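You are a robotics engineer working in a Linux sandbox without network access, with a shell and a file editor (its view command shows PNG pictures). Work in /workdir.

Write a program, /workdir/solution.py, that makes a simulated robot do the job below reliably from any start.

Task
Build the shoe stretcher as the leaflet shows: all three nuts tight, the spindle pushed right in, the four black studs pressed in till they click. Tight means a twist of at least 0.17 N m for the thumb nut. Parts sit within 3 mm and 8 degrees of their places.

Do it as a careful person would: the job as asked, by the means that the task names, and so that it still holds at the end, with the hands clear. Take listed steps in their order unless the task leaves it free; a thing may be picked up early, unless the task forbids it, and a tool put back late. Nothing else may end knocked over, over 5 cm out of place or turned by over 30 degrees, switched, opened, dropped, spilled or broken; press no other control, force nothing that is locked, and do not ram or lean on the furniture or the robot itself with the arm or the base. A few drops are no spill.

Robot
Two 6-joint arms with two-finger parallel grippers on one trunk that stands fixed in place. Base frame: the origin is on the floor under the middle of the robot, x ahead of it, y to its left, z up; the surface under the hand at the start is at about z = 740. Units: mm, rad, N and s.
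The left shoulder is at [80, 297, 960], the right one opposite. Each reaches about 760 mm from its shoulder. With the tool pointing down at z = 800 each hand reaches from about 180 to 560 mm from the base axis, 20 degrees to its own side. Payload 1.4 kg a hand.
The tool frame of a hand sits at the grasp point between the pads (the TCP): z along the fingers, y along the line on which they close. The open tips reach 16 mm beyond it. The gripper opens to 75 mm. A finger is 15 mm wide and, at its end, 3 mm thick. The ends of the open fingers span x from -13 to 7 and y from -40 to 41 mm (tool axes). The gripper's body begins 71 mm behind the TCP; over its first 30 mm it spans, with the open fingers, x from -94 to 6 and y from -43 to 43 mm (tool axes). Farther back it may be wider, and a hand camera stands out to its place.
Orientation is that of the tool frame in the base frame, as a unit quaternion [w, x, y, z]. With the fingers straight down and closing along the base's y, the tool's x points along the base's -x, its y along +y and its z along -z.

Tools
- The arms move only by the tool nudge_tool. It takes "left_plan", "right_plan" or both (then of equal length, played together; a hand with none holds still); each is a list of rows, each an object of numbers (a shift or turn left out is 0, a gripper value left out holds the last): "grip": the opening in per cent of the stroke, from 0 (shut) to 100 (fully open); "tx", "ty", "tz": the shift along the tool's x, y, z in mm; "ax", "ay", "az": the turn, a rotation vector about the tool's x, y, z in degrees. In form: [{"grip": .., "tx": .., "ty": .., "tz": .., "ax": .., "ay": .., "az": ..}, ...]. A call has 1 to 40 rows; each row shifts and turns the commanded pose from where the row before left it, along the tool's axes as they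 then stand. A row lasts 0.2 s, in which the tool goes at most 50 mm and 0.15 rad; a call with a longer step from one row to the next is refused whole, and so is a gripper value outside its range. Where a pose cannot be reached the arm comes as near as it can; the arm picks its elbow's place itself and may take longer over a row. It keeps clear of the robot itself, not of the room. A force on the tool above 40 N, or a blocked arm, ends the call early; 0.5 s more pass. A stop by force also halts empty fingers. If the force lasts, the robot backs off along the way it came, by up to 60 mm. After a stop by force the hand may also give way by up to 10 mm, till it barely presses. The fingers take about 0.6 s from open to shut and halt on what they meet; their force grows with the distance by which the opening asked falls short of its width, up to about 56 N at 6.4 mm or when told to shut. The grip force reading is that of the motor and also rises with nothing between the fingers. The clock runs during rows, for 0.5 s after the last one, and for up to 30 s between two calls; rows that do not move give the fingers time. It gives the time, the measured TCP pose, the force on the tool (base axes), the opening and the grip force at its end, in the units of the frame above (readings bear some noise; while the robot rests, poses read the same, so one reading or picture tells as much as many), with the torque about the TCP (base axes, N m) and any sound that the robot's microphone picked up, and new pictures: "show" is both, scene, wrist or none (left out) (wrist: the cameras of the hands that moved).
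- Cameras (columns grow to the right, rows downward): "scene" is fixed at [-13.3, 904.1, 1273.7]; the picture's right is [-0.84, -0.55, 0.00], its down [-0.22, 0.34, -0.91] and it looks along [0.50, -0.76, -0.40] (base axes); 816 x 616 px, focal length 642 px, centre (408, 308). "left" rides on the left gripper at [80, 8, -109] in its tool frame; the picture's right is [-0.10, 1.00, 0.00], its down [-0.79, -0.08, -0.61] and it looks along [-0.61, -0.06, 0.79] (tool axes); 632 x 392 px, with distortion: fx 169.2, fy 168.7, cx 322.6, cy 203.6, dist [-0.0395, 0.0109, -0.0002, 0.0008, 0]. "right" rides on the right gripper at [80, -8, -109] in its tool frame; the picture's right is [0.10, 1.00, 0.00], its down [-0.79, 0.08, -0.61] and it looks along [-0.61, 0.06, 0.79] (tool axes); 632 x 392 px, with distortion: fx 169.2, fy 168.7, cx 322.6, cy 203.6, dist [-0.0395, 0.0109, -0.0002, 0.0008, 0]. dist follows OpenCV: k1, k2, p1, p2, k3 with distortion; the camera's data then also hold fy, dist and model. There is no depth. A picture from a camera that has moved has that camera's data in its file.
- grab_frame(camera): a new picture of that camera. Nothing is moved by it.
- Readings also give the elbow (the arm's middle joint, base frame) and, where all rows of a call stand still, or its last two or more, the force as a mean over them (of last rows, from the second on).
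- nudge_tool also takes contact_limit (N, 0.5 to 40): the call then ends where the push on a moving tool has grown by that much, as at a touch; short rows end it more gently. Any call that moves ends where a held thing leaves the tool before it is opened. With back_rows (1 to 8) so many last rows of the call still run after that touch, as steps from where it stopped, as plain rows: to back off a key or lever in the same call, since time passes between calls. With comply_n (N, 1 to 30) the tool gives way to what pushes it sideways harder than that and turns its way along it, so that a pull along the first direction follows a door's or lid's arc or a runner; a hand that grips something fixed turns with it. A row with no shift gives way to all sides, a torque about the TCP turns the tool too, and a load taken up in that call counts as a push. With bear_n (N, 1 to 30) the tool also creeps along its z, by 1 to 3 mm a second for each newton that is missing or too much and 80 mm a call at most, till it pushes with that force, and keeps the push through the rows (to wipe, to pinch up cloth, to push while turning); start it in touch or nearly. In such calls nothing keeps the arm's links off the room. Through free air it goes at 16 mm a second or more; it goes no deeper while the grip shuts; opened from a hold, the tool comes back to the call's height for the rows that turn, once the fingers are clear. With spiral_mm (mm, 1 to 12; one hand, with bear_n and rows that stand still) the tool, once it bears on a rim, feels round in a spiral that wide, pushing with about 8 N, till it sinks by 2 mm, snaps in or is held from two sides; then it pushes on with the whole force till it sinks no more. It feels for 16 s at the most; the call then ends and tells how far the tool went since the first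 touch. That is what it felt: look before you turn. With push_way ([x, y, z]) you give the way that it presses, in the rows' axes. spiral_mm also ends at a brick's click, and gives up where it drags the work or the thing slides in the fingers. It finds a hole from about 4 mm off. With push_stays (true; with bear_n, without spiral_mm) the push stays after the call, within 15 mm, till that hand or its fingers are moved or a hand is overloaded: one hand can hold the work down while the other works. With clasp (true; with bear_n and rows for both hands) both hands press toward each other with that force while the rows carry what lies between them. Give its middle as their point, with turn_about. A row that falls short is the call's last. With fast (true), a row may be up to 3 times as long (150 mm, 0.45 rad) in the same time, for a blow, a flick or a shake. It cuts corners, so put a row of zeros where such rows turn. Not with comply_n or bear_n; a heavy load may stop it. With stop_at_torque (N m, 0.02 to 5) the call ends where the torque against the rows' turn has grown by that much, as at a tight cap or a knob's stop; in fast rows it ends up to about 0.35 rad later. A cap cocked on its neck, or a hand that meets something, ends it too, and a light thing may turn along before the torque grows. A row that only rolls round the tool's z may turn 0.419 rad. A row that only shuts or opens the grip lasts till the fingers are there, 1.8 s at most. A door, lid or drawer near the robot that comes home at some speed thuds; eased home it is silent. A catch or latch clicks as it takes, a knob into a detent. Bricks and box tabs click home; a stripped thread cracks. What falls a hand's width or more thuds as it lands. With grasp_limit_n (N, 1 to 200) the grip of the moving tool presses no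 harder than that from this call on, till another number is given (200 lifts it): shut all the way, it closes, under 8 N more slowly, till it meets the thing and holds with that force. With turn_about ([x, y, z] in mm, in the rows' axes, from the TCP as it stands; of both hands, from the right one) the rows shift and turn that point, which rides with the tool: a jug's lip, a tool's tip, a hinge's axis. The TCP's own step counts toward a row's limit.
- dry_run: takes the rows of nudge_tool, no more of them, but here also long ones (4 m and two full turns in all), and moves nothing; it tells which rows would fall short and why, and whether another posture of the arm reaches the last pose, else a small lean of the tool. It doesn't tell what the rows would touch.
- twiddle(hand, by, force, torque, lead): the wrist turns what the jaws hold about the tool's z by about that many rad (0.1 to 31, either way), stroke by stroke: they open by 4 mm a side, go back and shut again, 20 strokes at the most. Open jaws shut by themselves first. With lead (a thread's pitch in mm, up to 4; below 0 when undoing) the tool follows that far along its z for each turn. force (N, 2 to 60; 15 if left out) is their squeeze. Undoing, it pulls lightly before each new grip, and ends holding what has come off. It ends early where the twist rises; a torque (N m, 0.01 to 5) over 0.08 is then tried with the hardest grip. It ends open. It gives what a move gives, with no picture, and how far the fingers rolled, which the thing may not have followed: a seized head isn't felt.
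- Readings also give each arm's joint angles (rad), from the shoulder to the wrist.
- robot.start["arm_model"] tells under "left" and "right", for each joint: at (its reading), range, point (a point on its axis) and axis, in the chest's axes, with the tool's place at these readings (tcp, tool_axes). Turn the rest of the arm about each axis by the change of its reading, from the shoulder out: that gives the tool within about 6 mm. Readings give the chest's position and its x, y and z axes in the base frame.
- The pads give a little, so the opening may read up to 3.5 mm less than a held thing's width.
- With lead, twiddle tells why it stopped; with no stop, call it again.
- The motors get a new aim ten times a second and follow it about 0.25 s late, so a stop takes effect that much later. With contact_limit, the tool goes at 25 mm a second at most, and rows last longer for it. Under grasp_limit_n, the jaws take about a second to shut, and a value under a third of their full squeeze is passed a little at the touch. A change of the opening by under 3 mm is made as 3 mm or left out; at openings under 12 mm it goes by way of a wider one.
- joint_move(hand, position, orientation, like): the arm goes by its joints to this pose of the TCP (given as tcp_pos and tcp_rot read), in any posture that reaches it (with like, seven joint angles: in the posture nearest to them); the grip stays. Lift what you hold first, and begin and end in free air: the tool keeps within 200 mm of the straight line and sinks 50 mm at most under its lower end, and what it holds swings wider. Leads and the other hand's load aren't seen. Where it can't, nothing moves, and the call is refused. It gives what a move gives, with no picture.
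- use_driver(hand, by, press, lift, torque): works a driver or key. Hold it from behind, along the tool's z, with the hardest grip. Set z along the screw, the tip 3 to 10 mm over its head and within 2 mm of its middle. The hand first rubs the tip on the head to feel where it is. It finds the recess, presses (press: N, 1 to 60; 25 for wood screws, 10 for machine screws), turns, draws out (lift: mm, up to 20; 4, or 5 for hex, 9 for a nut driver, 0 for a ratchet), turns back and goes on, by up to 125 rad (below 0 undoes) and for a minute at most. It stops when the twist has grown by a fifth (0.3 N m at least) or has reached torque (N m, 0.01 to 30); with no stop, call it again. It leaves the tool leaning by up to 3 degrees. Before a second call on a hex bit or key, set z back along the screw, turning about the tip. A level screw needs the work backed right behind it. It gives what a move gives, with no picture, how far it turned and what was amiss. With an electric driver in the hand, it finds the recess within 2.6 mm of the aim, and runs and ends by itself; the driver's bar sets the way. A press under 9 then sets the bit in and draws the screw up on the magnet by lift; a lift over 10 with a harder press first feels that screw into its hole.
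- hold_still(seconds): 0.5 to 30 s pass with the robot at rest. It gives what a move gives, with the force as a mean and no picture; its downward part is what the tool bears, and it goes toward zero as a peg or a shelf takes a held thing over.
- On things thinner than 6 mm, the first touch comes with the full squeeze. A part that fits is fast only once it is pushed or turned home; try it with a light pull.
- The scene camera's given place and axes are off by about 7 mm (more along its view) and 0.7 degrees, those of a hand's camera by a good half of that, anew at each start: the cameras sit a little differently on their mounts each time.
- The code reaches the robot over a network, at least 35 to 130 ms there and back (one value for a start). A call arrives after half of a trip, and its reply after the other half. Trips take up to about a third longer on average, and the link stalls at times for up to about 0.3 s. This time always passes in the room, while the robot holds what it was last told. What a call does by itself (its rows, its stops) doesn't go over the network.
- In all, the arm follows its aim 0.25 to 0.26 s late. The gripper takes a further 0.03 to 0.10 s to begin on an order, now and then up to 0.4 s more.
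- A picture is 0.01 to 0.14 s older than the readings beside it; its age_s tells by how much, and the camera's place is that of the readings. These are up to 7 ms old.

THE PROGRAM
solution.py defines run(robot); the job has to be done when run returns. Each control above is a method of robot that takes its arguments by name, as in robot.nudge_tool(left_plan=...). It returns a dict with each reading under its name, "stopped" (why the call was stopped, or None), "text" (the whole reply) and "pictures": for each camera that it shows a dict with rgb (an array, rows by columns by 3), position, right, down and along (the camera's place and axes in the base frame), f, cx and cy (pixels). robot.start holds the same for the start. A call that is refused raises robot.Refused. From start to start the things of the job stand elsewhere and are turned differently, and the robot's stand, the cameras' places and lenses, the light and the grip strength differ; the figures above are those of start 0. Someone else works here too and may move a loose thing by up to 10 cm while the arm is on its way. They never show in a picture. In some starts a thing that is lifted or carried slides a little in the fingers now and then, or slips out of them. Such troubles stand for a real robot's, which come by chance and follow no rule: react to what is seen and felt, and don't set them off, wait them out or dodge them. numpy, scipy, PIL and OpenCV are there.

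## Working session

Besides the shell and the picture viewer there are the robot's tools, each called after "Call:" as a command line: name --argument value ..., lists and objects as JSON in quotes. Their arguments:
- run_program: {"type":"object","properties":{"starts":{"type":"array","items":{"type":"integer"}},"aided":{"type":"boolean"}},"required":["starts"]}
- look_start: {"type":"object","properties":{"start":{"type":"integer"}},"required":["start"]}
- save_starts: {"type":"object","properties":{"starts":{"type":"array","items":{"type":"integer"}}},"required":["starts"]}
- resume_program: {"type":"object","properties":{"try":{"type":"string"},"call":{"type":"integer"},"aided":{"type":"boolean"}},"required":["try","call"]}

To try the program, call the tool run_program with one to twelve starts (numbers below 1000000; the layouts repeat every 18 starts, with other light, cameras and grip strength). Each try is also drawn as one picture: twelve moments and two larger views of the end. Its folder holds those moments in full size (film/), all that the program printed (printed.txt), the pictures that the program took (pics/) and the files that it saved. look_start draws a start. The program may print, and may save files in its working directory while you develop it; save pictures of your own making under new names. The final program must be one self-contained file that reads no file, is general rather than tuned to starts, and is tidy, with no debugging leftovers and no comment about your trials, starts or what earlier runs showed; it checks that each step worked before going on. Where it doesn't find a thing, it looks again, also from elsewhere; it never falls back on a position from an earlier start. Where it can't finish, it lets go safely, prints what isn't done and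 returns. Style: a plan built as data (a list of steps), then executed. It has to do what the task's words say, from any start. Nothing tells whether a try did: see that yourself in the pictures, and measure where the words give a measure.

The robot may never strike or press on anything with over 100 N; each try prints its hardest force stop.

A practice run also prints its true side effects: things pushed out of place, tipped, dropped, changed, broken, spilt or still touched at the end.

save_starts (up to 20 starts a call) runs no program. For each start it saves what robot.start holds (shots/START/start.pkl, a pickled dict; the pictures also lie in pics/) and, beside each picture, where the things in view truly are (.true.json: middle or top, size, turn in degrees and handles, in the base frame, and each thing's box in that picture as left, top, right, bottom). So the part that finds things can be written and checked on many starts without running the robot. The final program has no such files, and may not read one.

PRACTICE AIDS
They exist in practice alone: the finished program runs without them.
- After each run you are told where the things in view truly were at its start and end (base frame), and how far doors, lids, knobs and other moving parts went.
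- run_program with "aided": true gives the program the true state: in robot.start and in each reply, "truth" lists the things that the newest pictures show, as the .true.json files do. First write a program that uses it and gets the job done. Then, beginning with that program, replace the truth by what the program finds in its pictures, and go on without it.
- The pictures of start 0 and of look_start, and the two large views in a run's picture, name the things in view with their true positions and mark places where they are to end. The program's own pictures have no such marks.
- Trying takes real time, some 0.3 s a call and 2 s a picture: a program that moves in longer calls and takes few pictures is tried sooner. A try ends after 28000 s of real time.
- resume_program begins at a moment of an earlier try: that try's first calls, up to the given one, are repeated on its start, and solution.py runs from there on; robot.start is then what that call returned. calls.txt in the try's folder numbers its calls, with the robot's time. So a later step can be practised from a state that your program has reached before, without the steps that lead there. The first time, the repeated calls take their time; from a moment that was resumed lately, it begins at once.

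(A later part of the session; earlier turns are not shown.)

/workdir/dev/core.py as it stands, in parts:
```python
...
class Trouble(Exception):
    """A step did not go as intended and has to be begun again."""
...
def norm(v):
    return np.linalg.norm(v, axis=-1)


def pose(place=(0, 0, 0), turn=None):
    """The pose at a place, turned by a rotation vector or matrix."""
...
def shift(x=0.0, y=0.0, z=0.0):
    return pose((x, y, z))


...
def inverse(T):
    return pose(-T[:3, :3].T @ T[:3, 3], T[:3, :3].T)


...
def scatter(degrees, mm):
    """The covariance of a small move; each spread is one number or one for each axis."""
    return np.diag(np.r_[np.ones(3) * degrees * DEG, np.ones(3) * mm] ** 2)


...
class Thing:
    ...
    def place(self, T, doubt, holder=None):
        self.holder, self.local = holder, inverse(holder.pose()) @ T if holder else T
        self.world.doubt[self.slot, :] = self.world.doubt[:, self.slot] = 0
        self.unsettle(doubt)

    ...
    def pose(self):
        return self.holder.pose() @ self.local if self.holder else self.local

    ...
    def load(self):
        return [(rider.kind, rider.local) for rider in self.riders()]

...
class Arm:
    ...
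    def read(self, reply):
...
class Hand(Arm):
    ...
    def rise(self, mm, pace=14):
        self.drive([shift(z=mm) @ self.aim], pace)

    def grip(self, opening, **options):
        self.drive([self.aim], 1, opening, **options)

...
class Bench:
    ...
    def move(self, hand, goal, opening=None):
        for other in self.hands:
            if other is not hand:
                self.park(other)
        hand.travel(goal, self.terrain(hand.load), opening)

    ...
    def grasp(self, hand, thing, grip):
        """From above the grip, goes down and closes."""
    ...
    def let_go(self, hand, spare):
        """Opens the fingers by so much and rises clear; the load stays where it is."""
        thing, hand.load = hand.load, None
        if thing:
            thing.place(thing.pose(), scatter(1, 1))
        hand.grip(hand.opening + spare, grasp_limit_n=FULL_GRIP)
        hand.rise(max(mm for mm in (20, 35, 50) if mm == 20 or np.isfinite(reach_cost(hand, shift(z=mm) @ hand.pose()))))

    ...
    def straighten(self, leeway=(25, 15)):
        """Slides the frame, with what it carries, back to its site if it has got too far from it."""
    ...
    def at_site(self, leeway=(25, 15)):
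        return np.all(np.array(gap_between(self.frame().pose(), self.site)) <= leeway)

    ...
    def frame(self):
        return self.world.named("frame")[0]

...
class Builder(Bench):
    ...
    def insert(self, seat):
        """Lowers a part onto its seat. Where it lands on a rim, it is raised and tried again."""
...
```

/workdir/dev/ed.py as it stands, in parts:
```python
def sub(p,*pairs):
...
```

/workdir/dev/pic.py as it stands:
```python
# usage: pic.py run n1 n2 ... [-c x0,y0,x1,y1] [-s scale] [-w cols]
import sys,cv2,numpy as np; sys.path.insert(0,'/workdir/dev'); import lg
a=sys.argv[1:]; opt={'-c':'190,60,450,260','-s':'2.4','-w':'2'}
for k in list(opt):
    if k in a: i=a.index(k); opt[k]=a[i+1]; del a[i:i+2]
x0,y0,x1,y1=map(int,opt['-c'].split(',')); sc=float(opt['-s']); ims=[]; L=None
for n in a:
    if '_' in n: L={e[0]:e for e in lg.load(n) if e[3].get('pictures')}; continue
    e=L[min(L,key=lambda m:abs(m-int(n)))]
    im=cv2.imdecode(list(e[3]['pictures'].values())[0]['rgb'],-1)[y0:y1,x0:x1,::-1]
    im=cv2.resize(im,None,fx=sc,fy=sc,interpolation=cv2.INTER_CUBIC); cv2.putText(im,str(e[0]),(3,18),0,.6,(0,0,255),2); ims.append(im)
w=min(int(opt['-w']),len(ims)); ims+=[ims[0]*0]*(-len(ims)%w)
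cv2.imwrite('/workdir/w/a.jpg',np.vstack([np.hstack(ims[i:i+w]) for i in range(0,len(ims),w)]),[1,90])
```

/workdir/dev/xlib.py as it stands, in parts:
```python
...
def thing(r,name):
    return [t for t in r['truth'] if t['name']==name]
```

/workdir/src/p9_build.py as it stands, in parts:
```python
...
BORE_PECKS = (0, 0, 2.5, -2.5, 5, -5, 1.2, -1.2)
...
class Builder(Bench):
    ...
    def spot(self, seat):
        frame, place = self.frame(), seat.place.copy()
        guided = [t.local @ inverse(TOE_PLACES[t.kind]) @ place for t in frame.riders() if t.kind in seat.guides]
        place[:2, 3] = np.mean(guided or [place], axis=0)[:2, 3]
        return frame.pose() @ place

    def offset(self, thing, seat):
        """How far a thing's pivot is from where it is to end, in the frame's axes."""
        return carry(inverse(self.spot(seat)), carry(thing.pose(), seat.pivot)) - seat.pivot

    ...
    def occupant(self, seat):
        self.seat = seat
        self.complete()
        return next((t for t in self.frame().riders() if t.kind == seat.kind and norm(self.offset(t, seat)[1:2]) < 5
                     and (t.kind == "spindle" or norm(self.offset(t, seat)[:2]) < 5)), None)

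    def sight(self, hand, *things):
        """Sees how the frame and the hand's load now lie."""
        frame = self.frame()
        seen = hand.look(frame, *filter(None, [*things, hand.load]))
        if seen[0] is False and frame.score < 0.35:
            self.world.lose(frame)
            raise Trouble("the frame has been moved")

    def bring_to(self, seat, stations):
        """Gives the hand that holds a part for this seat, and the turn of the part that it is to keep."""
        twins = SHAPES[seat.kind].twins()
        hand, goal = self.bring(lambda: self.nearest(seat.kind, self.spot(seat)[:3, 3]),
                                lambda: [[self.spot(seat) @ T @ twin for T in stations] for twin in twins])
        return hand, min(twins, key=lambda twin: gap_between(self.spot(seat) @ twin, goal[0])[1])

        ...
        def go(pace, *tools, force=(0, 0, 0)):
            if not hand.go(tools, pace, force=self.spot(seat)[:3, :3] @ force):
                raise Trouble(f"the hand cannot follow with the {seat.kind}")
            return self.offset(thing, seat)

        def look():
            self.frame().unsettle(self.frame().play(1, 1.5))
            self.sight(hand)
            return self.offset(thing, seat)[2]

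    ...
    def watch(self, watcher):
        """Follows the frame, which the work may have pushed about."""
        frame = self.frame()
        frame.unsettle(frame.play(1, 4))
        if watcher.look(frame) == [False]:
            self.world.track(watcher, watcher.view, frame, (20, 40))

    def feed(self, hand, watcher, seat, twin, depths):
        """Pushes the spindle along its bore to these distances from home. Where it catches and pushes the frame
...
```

```bash
cd /workdir; export OMP_NUM_THREADS=1; sed -n '/#620 REFUSED/,/press the rear stud into the right toe block 0/p' runs/034_start156/trace.txt | cut -c1-170 | head -36; cat > dev/sp.py <<'EOF'
# true place of the spindle and the wedge in frame axes: sp.py run from to
import sys; sys.path.insert(0,'/workdir/dev'); import lg, numpy as np
L=lg.load(sys.argv[1]); a,b=int(sys.argv[2]),int(sys.argv[3]); last=None
for e in L:
    n={t['name']:t for t in e[3].get('truth') or []}
    if a<=e[0]<=b and e[1]=='grab_frame' and 'stretcher frame' in n:
        f=n['stretcher frame']; y=np.radians(f['yaw']); R=np.array([[np.cos(y),np.sin(y)],[-np.sin(y),np.cos(y)]]); s=f'#{e[0]} frame {f["centre"][:2]} {f["yaw"]:.0f} t{f.get("tilt",0):.0f}'
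        for k in ('spindle','wedge','brass bearing'):
            if k in n:
                t=n[k]; p=R@(np.array(t['centre'][:2])-f['centre'][:2]); s+=f' | {k[:3]} {p[0]:.0f} {p[1]:.1f} {t["centre"][2]:.0f} y{(t["yaw"]-f["yaw"]+90)%180-90:.0f} t{t.get("tilt",0):.0f}'
        print(s)
EOF
python dev/sp.py 034_start156 484 492; python dev/sp.py 034_start156 515 519;  python dev/sp.py 034_start156 556 660 | head -34
```

```text
#620 REFUSED joint_move it found no way there; nothing moved
#621 nudge_tool left hand out of reach, approached as far as the arm can: row 3 (row 3: the arm would meet the other arm; short by 34.0 mm and 0.087 rad) | stops so far: 
#622 REFUSED joint_move it found no way there; nothing moved
#622 SETBACK the left hand did not get to its goal
=== #622 t1105 cpu158 push the spindle in 4
#623 nudge_tool stops so far: 1
#624 nudge_tool left hand out of reach, approached as far as the arm can: row 1 (row 1: the arm would meet the other arm; short by 8.0 mm and 0.0 rad) | stops so far: 1
#625 REFUSED joint_move it found no way there; nothing moved
#626 nudge_tool right hand out of reach, approached as far as the arm can: row 2 (row 2: the arm would meet the other arm; short by 5.0 mm and 0.0 rad) | stops so far: 1
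#627 REFUSED joint_move it found no way there; nothing moved
#627     F[-1. -0. -1.] Mz-0.01 w24.3 lag[0. 0. 0.] off [-55.5  -0.7   1.4] yaw85
#627  set_down spindle [ 520. -220.  749.] y90
#628 REFUSED joint_move it found no way there; nothing moved
#629 nudge_tool stops so far: 1
#630 joint_move stops so far: 1
#631 nudge_tool heard: thud, thud, thud, thud | stops so far: 1
#632  look r spindle:F0.23 (dz3 tilt-1/10)
#633 nudge_tool stops so far: 1
#633     F[-3. -0.  4.] Mz0.70 w25.8 lag[27.1 -4.6 -5.9] off [49.4 70.7 -3.2] yaw-84
#634 nudge_tool stops so far: 1
#635 nudge_tool stops so far: 1
#636  look r spindle:F0.40
#636  LOST spindle [ 483. -216.  749.] y90
#637 nudge_tool stops so far: 1
#638  choose spindle False 0.19 moved [ 0. -0. -0. -0.  0. -0.]
#638  observe ['spindle'] False spind0.00
#638 plan frame [ 413. -206.  740.] y-96 right [ 416. -179.  756.] z[ 0.   0.2 -1. ] yaw84 skew0 w18 o42
#639 joint_move stops so far: 1
#640 nudge_tool stops so far: 1
#641  look r frame:F0.01
#642 nudge_tool stops so far: 1
#643  look r frame:F0.01
#643  LOST frame [ 413. -206.  740.] y-96
#643 SETBACK the frame has been moved
=== #643 t1144 cpu167 push the spindle in 5
#644 nudge_tool stops so far: 1
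#484 frame [423.0, -17.0] -95 t0 | spi -244 -0.3 775 y0 t22 | wed 71 -0.8 764 y-1 t0 | bra 27 -0.6 759 y-1 t0
#486 frame [423.0, -17.0] -95 t0 | spi -243 0.8 759 y0 t21 | wed 71 -0.8 764 y-1 t0 | bra 27 -0.6 759 y-1 t0
#488 frame [423.0, -17.0] -95 t0 | spi -231 -1.1 755 y0 t22 | wed 71 -0.8 764 y-1 t0 | bra 27 -0.6 759 y-1 t0
#490 frame [423.0, -17.0] -95 t0 | spi -230 -2.0 753 y1 t22 | wed 71 -0.8 764 y-1 t0 | bra 27 -0.6 759 y-1 t0
#492 frame [423.0, -18.0] -95 t0 | spi -230 1.0 753 y1 t22 | wed 71 -0.8 764 y-1 t0 | bra 27 -0.6 759 y-1 t0
#515 frame [423.0, -19.0] -95 t0 | spi -244 -0.3 758 y0 t21 | wed 71 -0.8 764 y-1 t0 | bra 27 -0.6 759 y-1 t0
#517 frame [423.0, -20.0] -95 t0 | spi -231 -1.1 757 y1 t22 | wed 70 -0.9 764 y-1 t0 | bra 26 -0.7 759 y-1 t0
#519 frame [423.0, -20.0] -95 t0 | spi -230 -1.0 754 y1 t22 | wed 70 -0.9 764 y-1 t0 | bra 27 -0.6 759 y-1 t0
#556 frame [422.0, -21.0] -95 t0 | spi -246 -0.4 779 y0 t8 | wed 70 0.1 764 y-1 t0 | bra 26 0.3 759 y-1 t0
#558 frame [422.0, -21.0] -95 t0 | spi -245 -0.3 759 y0 t8 | wed 70 0.1 764 y-1 t0 | bra 26 0.3 759 y-1 t0
#560 frame [422.0, -21.0] -95 t0 | spi -222 0.7 759 y0 t8 | wed 70 0.1 764 y-1 t0 | bra 26 0.3 759 y-1 t0
#562 frame [422.0, -21.0] -95 t0 | spi -139 -0.1 758 y0 t9 | wed 70 0.1 764 y-1 t0 | bra 26 0.3 759 y-1 t0
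#569 frame [422.0, -21.0] -95 t0 | spi -139 -0.1 757 y0 t9 | wed 70 0.1 764 y-1 t0 | bra 26 0.3 759 y-1 t0
#571 frame [422.0, -21.0] -95 t0 | spi -139 -0.1 757 y0 t9 | wed 70 0.1 764 y-1 t0 | bra 26 0.3 759 y-1 t0
#574 frame [422.0, -21.0] -95 t0 | spi -139 -0.1 757 y0 t9 | wed 70 0.1 764 y-1 t0 | bra 26 0.3 759 y-1 t0
#576 frame [422.0, -21.0] -95 t0 | spi -140 -0.2 757 y0 t9 | wed 70 0.1 764 y-1 t0 | bra 26 0.3 759 y-1 t0
#578 frame [422.0, -21.0] -95 t0 | spi -103 1.0 758 y0 t9 | wed 70 0.1 764 y-1 t0 | bra 27 0.4 759 y-1 t0
#580 frame [420.0, -59.0] -95 t0 | spi -103 -0.0 758 y1 t9 | wed 71 -0.8 764 y-1 t0 | bra 27 0.4 759 y-1 t0
#582 frame [418.0, -89.0] -95 t0 | spi -103 -1.0 758 y1 t9 | wed 71 -0.8 764 y-1 t0 | bra 28 0.4 759 y-1 t0
#584 frame [417.0, -121.0] -95 t0 | spi -104 -1.1 758 y1 t9 | wed 70 -0.9 764 y-1 t0 | bra 27 0.4 759 y-1 t0
#586 frame [414.0, -151.0] -95 t0 | spi -104 -1.1 758 y1 t9 | wed 70 0.1 764 y-1 t0 | bra 27 0.4 759 y-1 t0
#588 frame [415.0, -180.0] -96 t0 | spi -103 -1.8 758 y2 t8 | wed 71 -0.5 764 y0 t0 | bra 27 -0.2 759 y-1 t0
#590 frame [412.0, -207.0] -95 t0 | spi -103 1.0 758 y0 t9 | wed 71 0.2 764 y-1 t0 | bra 27 0.4 759 y-1 t0
#593 frame [412.0, -207.0] -95 t0 | spi -103 -0.0 758 y0 t9 | wed 71 0.2 764 y-1 t0 | bra 27 0.4 759 y-1 t0
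#596 frame [413.0, -208.0] -96 t0 | spi -103 -1.8 758 y1 t8 | wed 70 -0.6 764 y0 t0 | bra 27 -0.2 759 y0 t0
#599 frame [413.0, -208.0] -96 t0 | spi -104 -1.9 758 y1 t8 | wed 70 -0.6 764 y0 t0 | bra 27 -0.2 759 y0 t0
#602 frame [413.0, -208.0] -96 t0 | spi -103 -1.8 758 y1 t9 | wed 70 -0.6 764 y0 t0 | bra 27 -0.2 759 y0 t0
#609 frame [413.0, -208.0] -96 t0 | spi -103 -1.8 758 y1 t9 | wed 70 -0.6 764 y0 t0 | bra 27 -0.2 759 y0 t0
#611 frame [413.0, -208.0] -96 t0 | spi -103 -1.8 758 y1 t9 | wed 70 -0.6 764 y0 t0 | bra 27 -0.2 759 y0 t0
#614 frame [413.0, -208.0] -96 t0 | spi -103 -1.8 758 y1 t9 | wed 70 -0.6 764 y0 t0 | bra 27 -0.2 759 y0 t0
#632 frame [422.0, -113.0] 111 t0 | spi -108 0.7 760 y-3 t10 | wed 72 0.3 764 y0 t0 | bra 27 0.4 759 y-1 t0
#636 frame [425.0, -112.0] 110 t0 | spi -109 -1.8 758 y3 t45 | wed 72 0.6 764 y1 t0 | bra 27 -0.1 759 y0 t0
#638 frame [425.0, -112.0] 110 t0 | spi -109 -1.8 758 y3 t45 | wed 72 0.6 764 y1 t0 | bra 27 -0.1 759 y0 t0
#641 frame [425.0, -112.0] 110 t0 | spi -109 -1.8 758 y3 t45 | wed 72 0.6 764 y1 t0 | bra 27 -0.1 759 y0 t0
#643 frame [425.0, -112.0] 110 t0 | spi -109 -1.8 758 y3 t45 | wed 72 0.6 764 y1 t0 | bra 27 -0.1 759 y0 t0
#647 frame [427.0, -112.0] 111 t0 | spi -109 0.1 758 y2 t45 | wed 72 0.3 764 y0 t0 | bra 27 0.4 759 y-1 t0
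#650 frame [427.0, -112.0] 111 t0 | spi -109 0.1 758 y2 t45 | wed 72 0.3 764 y0 t0 | bra 27 0.4 759 y-1 t0
#652 frame [427.0, -112.0] 111 t0 | spi -109 0.1 758 y2 t45 | wed 72 0.3 764 y0 t0 | bra 27 0.4 759 y-1 t0
#656 frame [424.0, -113.0] 109 t1 | spi -110 -2.4 762 y1 t45 | wed 71 0.9 765 y1 t1 | bra 27 0.4 761 y0 t1
```

```bash
cd /workdir; export OMP_NUM_THREADS=1; for s in 145 148; do grep -E "plan spindle|look l.*spindle|look r.*spindle|SETBACK" runs/034_start$s/trace.txt | cut -c1-120 | head -12; done; python dev/pic.py 034_start156 486 488 515 558 -c 150,20,490,260 -s 1.9 -w 2
```

```text
#536 plan spindle [586. 227. 764.] y-82 left [581. 241. 775.] z[ 0.3  0.  -1. ] yaw-82 skew0 w8 o32
#539  look l board:T0.78 spindle:T0.66
#541  look l spindle:T0.77
#545  look l spindle:T0.78 (dz0 tilt-1/8)
#551  look l frame:N0.73 spindle:T0.77 (dz3 tilt0/8)
#569 SETBACK the spindle did not go into the heel block
#580  look l frame:N0.74 spindle:T0.80 (dz2 tilt-0/9)
#598 SETBACK the spindle did not go into the heel block
#605  look l spindle:T0.80 (dz4 tilt-2/7)
#609  look l spindle:T0.72
#609 plan spindle [372. 319. 749.] y30 left [360. 312. 761.] z[-0. -0. -1.] yaw30 skew0 w8 o32
#611  look l spindle:T0.74
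#491 plan spindle [600. 241. 764.] y-80 left [594. 255. 775.] z[ 0.3  0.1 -1. ] yaw-80 skew0 w8 o32
#495  look l board:T0.81 spindle:T0.81
#497  look l spindle:T0.80
#501  look l spindle:T0.75 (dz1 tilt-1/8)
#507  look l frame:N0.69 spindle:T0.82 (dz3 tilt-0/7)
#525 SETBACK the spindle did not go into the heel block
#536  look l frame:N0.69 spindle:T0.81 (dz4 tilt-0/9)
#554 SETBACK the spindle did not go into the heel block
#561  look l spindle:T0.82 (dz3 tilt-2/6)
#565  look l spindle:T0.74
#565 plan spindle [393. 330. 749.] y30 left [379. 322. 761.] z[ 0.1  0.1 -1. ] yaw30 skew0 w8 o32
#567  look l spindle:T0.77
```

View /workdir/w/a.jpg

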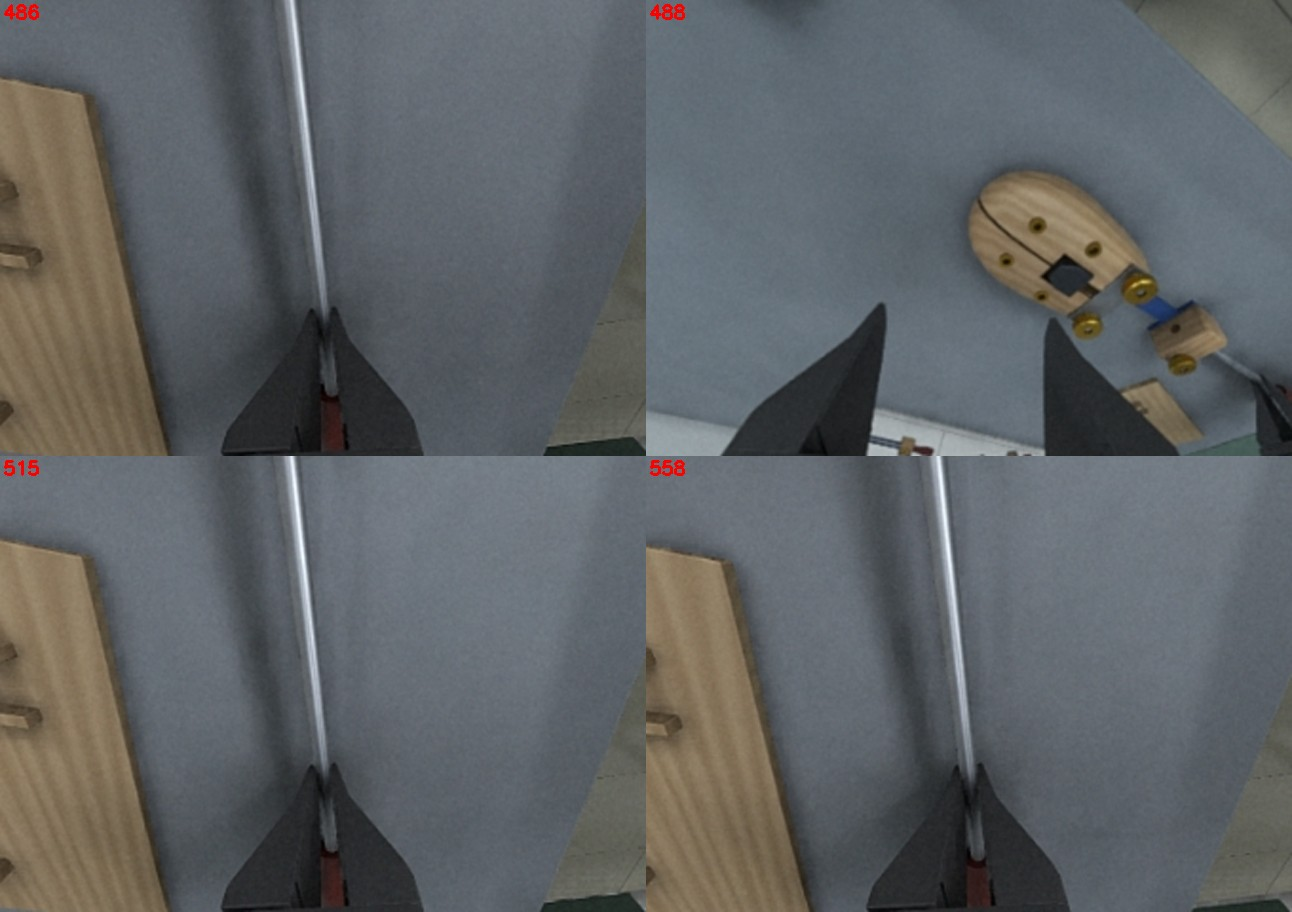

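```bash
cd /workdir; export OMP_NUM_THREADS=1; python - <<'EOF'
import sys; sys.path.insert(0,'/workdir/dev'); import lg
L=lg.load('034_start145')
for e in L:
    if e[0] in (541,545,551,553): print(e[0],[t for t in e[3].get('truth') or [] if t['name']=='spindle'])
EOF
sed -n '/def miss/,/def _looked/p' src/hook.py | cut -c1-300; sed -n '/#549 /,/#558 /p' runs/034_start145/trace.txt | cut -c1-110; python dev/sp.py 034_start145 545 557 | cut -c1-70; sed -n '/#600 /,/#632 /p' runs/034_start145/trace.txt | grep -E "look l|off" | tail -7| cut -c1-110
```

```text
541 [{'name': 'spindle', 'centre': [577.0, 224.0, 764.0], 'size': [240.0, 26.0, 26.0], 'yaw': -82.0, 'tilt': 9, 'foot_top_z': [749.0, 779.0]}]
545 [{'name': 'spindle', 'centre': [571.0, 226.0, 776.0], 'size': [240.0, 26.0, 26.0], 'yaw': -82.0, 'tilt': 8, 'foot_top_z': [760.0, 791.0]}]
551 [{'name': 'spindle', 'centre': [273.0, 233.0, 757.0], 'size': [240.0, 26.0, 26.0], 'yaw': -87.0, 'tilt': 8, 'foot_top_z': [741.0, 773.0]}]
553 [{'name': 'spindle', 'centre': [268.0, 220.0, 756.0], 'size': [240.0, 26.0, 26.0], 'yaw': -86.0, 'tilt': 9, 'foot_top_z': [735.0, 777.0]}]
def miss(h,t):
    c=[u for u in h.robot.truth if NAMES.get(u['name'])==t.kind]
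    if not c or t is not h.load: return ''
    u=min(c,key=lambda u:norm(t.middle()-u['centre'])); T=t.pose()
    return ' (dz%.0f tilt%.0f/%.0f)'%(t.middle()[2]-u['centre'][2],np.arccos(min(abs(T[2,2]),1))/DEG if t.kind!='spindle' else np.arcsin(T[2,0])/DEG,u['tilt'])
def _looked(h,r,*wanted):
#549  look r frame:T0.73
#550     F[0. 0. 0.] Mz-0.01 w6.9 lag[-0.4 -0.3 -0.5] off [-196.2    0.4    0.7] yaw-87
#551  look l frame:N0.73 spindle:T0.77 (dz3 tilt0/8)
#552     F[-3.  4.  2.] Mz0.00 w6.9 lag[ 5.  -8.7 -0.6] off [-181.3   -4.6   -0.2] yaw-86
#553  look r frame:T0.73
#554     F[-0.  3. -0.] Mz-0.01 w6.9 lag[ 5.8 -8.6 -0.4] off [-181.3   -5.3   -0.2] yaw-87
#555  look r frame:T0.74
#556     F[-2.  2.  0.] Mz0.02 w6.9 lag[ 5.8 -8.7 -0.5] off [-181.4   -2.7   -0.2] yaw-87
#557  look r frame:T0.74
#558     F[-1.  2. -0.] Mz-0.02 w6.9 lag[ 5.4 -8.5 -0.5] off [-181.1   -7.4   -0.1] yaw-87
#545 frame [285.0, -9.0] -87 t0 | spi -220 297.9 776 y5 t8 | wed 71 -0
#549 frame [285.0, -9.0] -87 t0 | spi -242 0.7 777 y0 t8 | wed 71 -0.7
#551 frame [285.0, -9.0] -87 t0 | spi -242 0.7 757 y0 t8 | wed 71 -0.7
#553 frame [285.0, -9.0] -87 t0 | spi -230 -5.0 756 y1 t9 | wed 71 -0.
#555 frame [285.0, -9.0] -87 t0 | spi -230 -6.0 756 y0 t10 | wed 72 -0
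#557 frame [285.0, -10.0] -87 t0 | spi -229 -3.0 756 y0 t10 | wed 71 -
```

```bash
cd /workdir; export OMP_NUM_THREADS=1; cat > dev/sp2.py <<'EOF'
import sys,glob,os,re; sys.path.insert(0,'/workdir/dev'); import lg, numpy as np
for d in sorted(sum((glob.glob('/workdir/runs/'+g) for g in sys.argv[1:]),[])):
    if not os.path.exists(d+'/log.pk'): continue
    T=open(d+'/trace.txt').read(); T=T[T.index('push the spindle in 0'):T.index('press the rear')]; L={e[0]:e for e in lg.load(os.path.basename(d))}; out=[]
    for m in re.finditer(r'#(\d+)  look \w frame:(\w)\S+ spindle:(\w)\S+ \(dz(\S+) tilt(\S+)/.*\n#\d+ .*off \[ *(\S+)',T):
        n={t['name']:t for t in L[int(m[1])][3].get('truth') or []}
        for k in range(1,9):
            for t in L[int(m[1])-k][3].get('truth') or []: n.setdefault(t['name'],t)
        f,t=n['stretcher frame'],n['spindle']; y=np.radians(f['yaw']); p=np.array([[np.cos(y),np.sin(y)],[-np.sin(y),np.cos(y)]])@(np.array(t['centre'][:2])-f['centre'][:2])
        if p[0]>-200: continue
        r=np.radians(t['tilt']); pitch=(np.ptp(t['foot_top_z'])-26*(abs(np.cos(r))+abs(np.sin(r))))/2
        out.append(f"{m[2]}{m[3]} y{p[1]:.0f} z{t['centre'][2]-758.3:.0f} tip±{pitch:.1f} {'in' if float(m[6])>-178.5 else 'OUT'}")
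    print(d[-12:],'; '.join(out),'pushes',len(re.findall(r'w[67]\.\d lag.*off \[ *-1[678]\d',T)),len(re.findall(r'w2[345]\.\d lag.*off \[ *-?\d\d?\.',T)))
EOF
(ulimit -v 3500000; python dev/sp2.py '030_*' '033_*' '034_*' | cut -c1-150)
```

```text
/030_start54 NT y-2 z-0 tip±1.6 in pushes 2 5
/030_start55 NT y0 z1 tip±1.7 in pushes 2 5
/030_start56 NT y1 z-1 tip±0.3 in pushes 1 5
/030_start57 NT y1 z1 tip±1.3 in pushes 1 5
/030_start58 NT y0 z-1 tip±0.7 OUT pushes 2 5
/030_start60 NT y2 z1 tip±1.8 in pushes 1 5
/030_start63 NT y-0 z-0 tip±0.0 OUT pushes 2 5
/030_start64 NT y-0 z-0 tip±2.0 in pushes 1 5
/030_start65 NT y2 z-1 tip±2.6 in pushes 1 5
/030_start66 NT y2 z-1 tip±0.1 OUT; NT y-5 z-1 tip±1.0 OUT pushes 15 5
/030_start80 NT y-0 z1 tip±-0.2 in pushes 2 5
/030_start85 NT y-0 z3 tip±0.0 in pushes 2 5
033_start126 NT y3 z1 tip±1.1 in pushes 1 6
033_start134 NF y-0 z-1 tip±0.3 OUT pushes 8 5
034_start144 NT y-1 z3 tip±0.1 in pushes 1 5
034_start145 NT y1 z-1 tip±1.3 OUT; NT y-0 z-1 tip±2.1 OUT; NT y-0 z1 tip±0.3 in pushes 18 5
034_start146 NT y-0 z2 tip±1.3 in pushes 1 5
034_start147 NT y3 z2 tip±1.3 in pushes 1 5
034_start148 NT y-2 z-1 tip±1.0 OUT; NT y-2 z-2 tip±2.6 OUT; NT y-2 z-0 tip±1.1 in pushes 18 5
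034_start149 NT y-2 z1 tip±0.5 in pushes 2 5
034_start150 NT y-2 z-0 tip±1.1 in pushes 1 5
034_start151 NT y0 z2 tip±2.3 in pushes 1 5
034_start152 NN y2 z1 tip±0.8 OUT pushes 6 5
034_start153 NT y-2 z2 tip±1.1 in pushes 1 5
034_start154 NT y-0 z1 tip±1.5 OUT pushes 2 5
034_start156 NN y1 z1 tip±0.7 OUT; NT y-0 z-0 tip±1.7 OUT; NN y-0 z1 tip±2.3 in pushes 18 24
```

```bash
cd /workdir; cat > w/e1.py <<'EOF'
from ed import sub
sub('p7_hand',
('''        self.robot, self.load, self.fits, self.parked, self.creep, self.steady = robot, None, False, False, 0, True
''','''        self.robot, self.parked, self.creep, self.steady = robot, False, 0, True
        self.load, self.fits, self.anchor = None, False, None
'''),
('''    """Moves one arm. Goals are true poses; the aim is the commanded pose, in the arm's own reckoning."""''',
'''    """Moves one arm. Goals are true poses; the aim is the commanded pose, in the arm's own reckoning.
    A load that sticks in another thing, its anchor, must not be carried off."""'''))
sub('p8_job',
('        hand.load, hand.fits = thing, grip.fits\n','        hand.load, hand.fits, hand.anchor = thing, grip.fits, None\n'),
('''        hand.look(*filter(None, [thing.holder]), thing)
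        self.grasp(hand, thing, grip)
        return hand
''','''        holder = thing.holder
        hand.look(*filter(None, [holder]), thing)
        self.grasp(hand, thing, grip)
        hand.anchor = holder
        return hand
'''),
('''            thing.place(thing.pose(), scatter(1, 1))
        hand.grip(hand.opening + spare''','''            thing.place(thing.pose(), scatter(1, 1), hand.anchor)
        hand.grip(hand.opening + spare'''),
('''            if hand.load:
                hand.rise(35, 5)''','''            if hand.load and not hand.anchor:
                hand.rise(35, 5)'''))
sub('p9_build',
('BORE_PECKS = (0, 0, 2.5, -2.5, 5, -5, 1.2, -1.2)\n',
'''BORE_PECKS = sorted((np.array([3 * i, 3 * j + 1.5 * (i % 2)]) for i in range(-2, 3) for j in range(-3, 4)),
                    key=lambda peck: norm((peck - (0, 0.5)) * (1.3, 1)))[1:18]
HEEL_MOUTH, TRAIL = -178, 6.5
'''),
(('    def feed(self','        spindle = self.occupant(seat)\n'),
'''    def feed(self, hand, watcher, seat, twin, depths, raised=0.0):
        """Pushes the spindle along its bore to these distances from home; True if it got to all of them.
        Where its tip catches, it is drawn back and tried a little aside, unless the frame has been pushed too far."""
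        spindle, aside = hand.load, np.array([0, raised])

        def push(*stations):
            hand.go([self.spot(seat) @ shift(*station) @ twin @ inverse(spindle.local) for station in stations], 8)
            self.watch(watcher)
            reached = self.offset(spindle, seat)[0]
            hand.anchor = self.frame() if reached > HEEL_MOUTH else None
            return reached

        for depth in depths:
            reached, pecks = push((depth, *aside)), [aside + peck for peck in BORE_PECKS]
            while reached < depth - TRAIL:
                back, probe = (reached - 14, *aside), min(reached + 2 * TRAIL, depth)
                if not pecks or not self.at_site((70, 30)):
                    push(back)
                    return False
                aside = pecks.pop(0)
                reached = push(back, (back[0], *aside), (probe, *aside))
                if probe - TRAIL < reached < depth - TRAIL:
                    reached = push((depth, *aside))
            aside = aside / 2
        return True

    def push_spindle(self, seat):
        """Feeds the spindle through the heel by its rod, then pushes it home by its handle."""
        begun = self.occupant(seat)
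        self.straighten((45, 20) if self.setbacks % 2 else (20, 7))
        if not begun:
            hand, twin = self.bring_to(seat, [shift(-196), shift(-89)])
            spindle = hand.load
            self.move(hand, self.spot(seat) @ shift(-196, 0, 20) @ twin @ inverse(spindle.local))
            watcher = self.watcher(hand)
            self.watch(watcher)
            hand.go([self.spot(seat) @ shift(-196, 0, up) @ twin @ inverse(spindle.local) for up in (12, 1.5)], 5)
            self.sight(hand)
            self.feed(hand, watcher, seat, twin, (-170, -89), 1.5)
            if not hand.anchor:
                raise Trouble("the spindle did not go into the heel block")
            self.let_go(hand, 20)
'''),
('for depth in (-46, -4) if','for depth in (-40, -1) if'))
EOF
cd dev; PYTHONPATH=. python ../w/e1.py; cd ..; python - <<'EOF'
import numpy as np
from numpy.linalg import norm
print([tuple(map(float,p)) for p in sorted((np.array([3 * i, 3 * j + 1.5 * (i % 2)]) for i in range(-2, 3) for j in range(-3, 4)),key=lambda peck: norm((peck - (0, 0.5)) * (1.3, 1)))[:18]])
EOF
sed -n '/    def push_spindle/,/^# ---/p' src/p9_build.py | tail -24; sed -n '/^def carry_out/,/^def run/p' src/hook.py | cut -c1-220; grep -n "def unpack" -A6 src/hook.py | cut -c1-200
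```

```text
[(0.0, 0.0), (0.0, 3.0), (0.0, -3.0), (-3.0, 1.5), (3.0, 1.5), (-3.0, -1.5), (3.0, -1.5), (0.0, 6.0), (-3.0, 4.5), (3.0, 4.5), (-3.0, -4.5), (3.0, -4.5), (0.0, -6.0), (-6.0, 0.0), (6.0, 0.0), (-3.0, 7.5), (3.0, 7.5), (-6.0, 3.0)]
                raise Trouble("the spindle did not go into the heel block")
            self.let_go(hand, 20)
        spindle = self.occupant(seat)
        spindle.local = spindle.shape.alike(spindle.local, np.eye(4))
        hand = self.seize(spindle, self.spot(seat))
        hand.look(self.frame(), spindle)
        watcher = self.watcher(hand)
        self.watch(watcher)
        depths = [depth for depth in (-40, -1) if depth > self.offset(spindle, seat)[0]]
        if self.feed(hand, watcher, seat, np.eye(4), depths):
            home, way = self.spot(seat) @ inverse(spindle.local), self.spot(seat)[:3, 0]
            hand.go([shift(z=up) @ home for up in (0, 4, -4, 2, 0)], 3, force=SPINDLE_PUSH * way)
            hand.go([hand.pose()], 6, force=way)
            self.watch(watcher)
        self.let_go(hand, 14)
        depth = min(self.offset(spindle, seat)[0], 0)
        spindle.place(self.spot(seat) @ shift(depth), scatter(0.5, (2, 0.5, 0.5)), self.frame())
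        self.frame().unsettle(self.frame().play(2, 5))
        self.sight(hand, spindle)
        if self.offset(spindle, seat)[0] < -1.5:
            raise Trouble("the spindle is not right in")


# ---------------------------------------------------------------- the plan
def carry_out(builder,name,operation,*details,first=0):
    tap=builder.hands[0].robot; CUR.update(b=builder,seat=details[0] if details else None)
    for builder.setbacks in range(first,ATTEMPTS):
        number=[s[0] for s in PLAN].index(name)
        tr(f'=== #{tap.n} t{tap.last["t"]:.0f} cpu{time.process_time():.0f}',name,builder.setbacks)
        if not tap.replay:
            os.makedirs('ck',exist_ok=True)
            for fn in (_key(tap.last),'ck/%04d.pkl'%tap.n):
                with open(fn,'wb') as f: _P(f).dump((tap.n,number,builder.setbacks,builder))
        try:
            if builder.setbacks: builder.recover()
            operation(builder,*details); return True
        except (Trouble, ArithmeticError, LookupError, ValueError) as trouble:
            if not isinstance(trouble,Trouble):
                import traceback; tr('CRASH',traceback.format_exc()); print('CRASH')
            tr(N(builder),'SETBACK',trouble); print(N(builder),name,':',trouble)
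    return False
def run(robot,ck=None):
94:def unpack(tap,name):
95-    u=_U(open(name,'rb')); u.robot=tap; tap.n,number,attempt,b=u.load(); return number,attempt,b
96-def carry_out(builder,name,operation,*details,first=0):
97-    tap=builder.hands[0].robot; CUR.update(b=builder,seat=details[0] if details else None)
98-    for builder.setbacks in range(first,ATTEMPTS):
99-        number=[s[0] for s in PLAN].index(name)
100-        tr(f'=== #{tap.n} t{tap.last["t"]:.0f} cpu{time.process_time():.0f}',name,builder.setbacks)
```

```bash
cd /workdir; ls; ls src dev w | head -100; wc -l src/*.py
```

```text
dev
pics
runs
shots
solution.py
src
start0
w
dev:
__pycache__
armerr.py
armerr2.py
ba.py
core.py
crop.py
cstat.py
det1.py
det2.py
det3.py
det4.py
det5.py
det6.py
ed.py
fin.py
fin2.py
fin3.py
fitfinger.py
fitfinger2.py
fitparts.py
fitparts2.py
fyaw.py
geo.py
ins.sh
kin0.py
lay.py
lg.py
models.py
par.json
pic.py
pic2.py
plan1.py
plan2.py
plot.py
rect.py
replay.py
rp.py
slips.py
sp.py
sp2.py
t.sh
t1.py
t2.py
t3.py
t5.py
tru.py
view.py
xlib.py

src:
build.py
exp.py
hook.py
lab.py
lab2.py
p0_head.py
p1_shapes.py
p2_arm.py
p3_see.py
p4_world.py
p5_site.py
p6_plan.py
p7_hand.py
p8_job.py
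p9_build.py
surv.py

w:
a.jpg
a.png
a.txt
all0.png
all1.png
b.png
b.txt
b1.py
ba003.pkl
ck
cmp.sh
core_old.py
cover.py
drift.py
drift2.py
e.py
e1.py
e2.py
final_v1.py
layouts.txt
leaf.png
m0.png
m1.png
m10.png
m11.png
m2.png
m3.png
m4.png
m5.png
m6.png
m7.png
     6 src/build.py
   100 src/exp.py
   184 src/hook.py
    21 src/lab.py
    88 src/lab2.py
   111 src/p0_head.py
   276 src/p1_shapes.py
    48 src/p2_arm.py
   325 src/p3_see.py
   369 src/p4_world.py
    64 src/p5_site.py
   270 src/p6_plan.py
   162 src/p7_hand.py
   391 src/p8_job.py
   441 src/p9_build.py
    12 src/surv.py
  2868 total
## ctx7: tap (closed fingertips) for wedge/bearing/link/stud; watcher hand for spindle; starts 1000-1999 in the dev hook = drop tests; dev/plan2.py = planner test for fallen parts
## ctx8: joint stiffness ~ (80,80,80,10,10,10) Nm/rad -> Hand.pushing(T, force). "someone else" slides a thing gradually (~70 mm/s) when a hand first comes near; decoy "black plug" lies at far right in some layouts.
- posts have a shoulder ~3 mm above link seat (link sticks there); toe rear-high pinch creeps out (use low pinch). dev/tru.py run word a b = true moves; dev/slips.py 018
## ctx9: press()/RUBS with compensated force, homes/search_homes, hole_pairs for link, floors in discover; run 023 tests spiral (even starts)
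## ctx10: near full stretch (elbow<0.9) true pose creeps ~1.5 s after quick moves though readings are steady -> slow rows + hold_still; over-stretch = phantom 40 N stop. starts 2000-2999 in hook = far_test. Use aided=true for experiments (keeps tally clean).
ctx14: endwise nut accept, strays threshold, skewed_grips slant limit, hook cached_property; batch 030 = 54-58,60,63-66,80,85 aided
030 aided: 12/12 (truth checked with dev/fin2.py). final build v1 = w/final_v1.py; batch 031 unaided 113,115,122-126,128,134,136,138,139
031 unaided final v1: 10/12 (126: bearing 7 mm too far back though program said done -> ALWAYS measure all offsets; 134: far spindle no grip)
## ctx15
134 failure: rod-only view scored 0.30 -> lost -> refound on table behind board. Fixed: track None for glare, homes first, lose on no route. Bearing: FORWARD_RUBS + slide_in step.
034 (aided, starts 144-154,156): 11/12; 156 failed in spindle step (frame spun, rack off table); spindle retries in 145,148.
```

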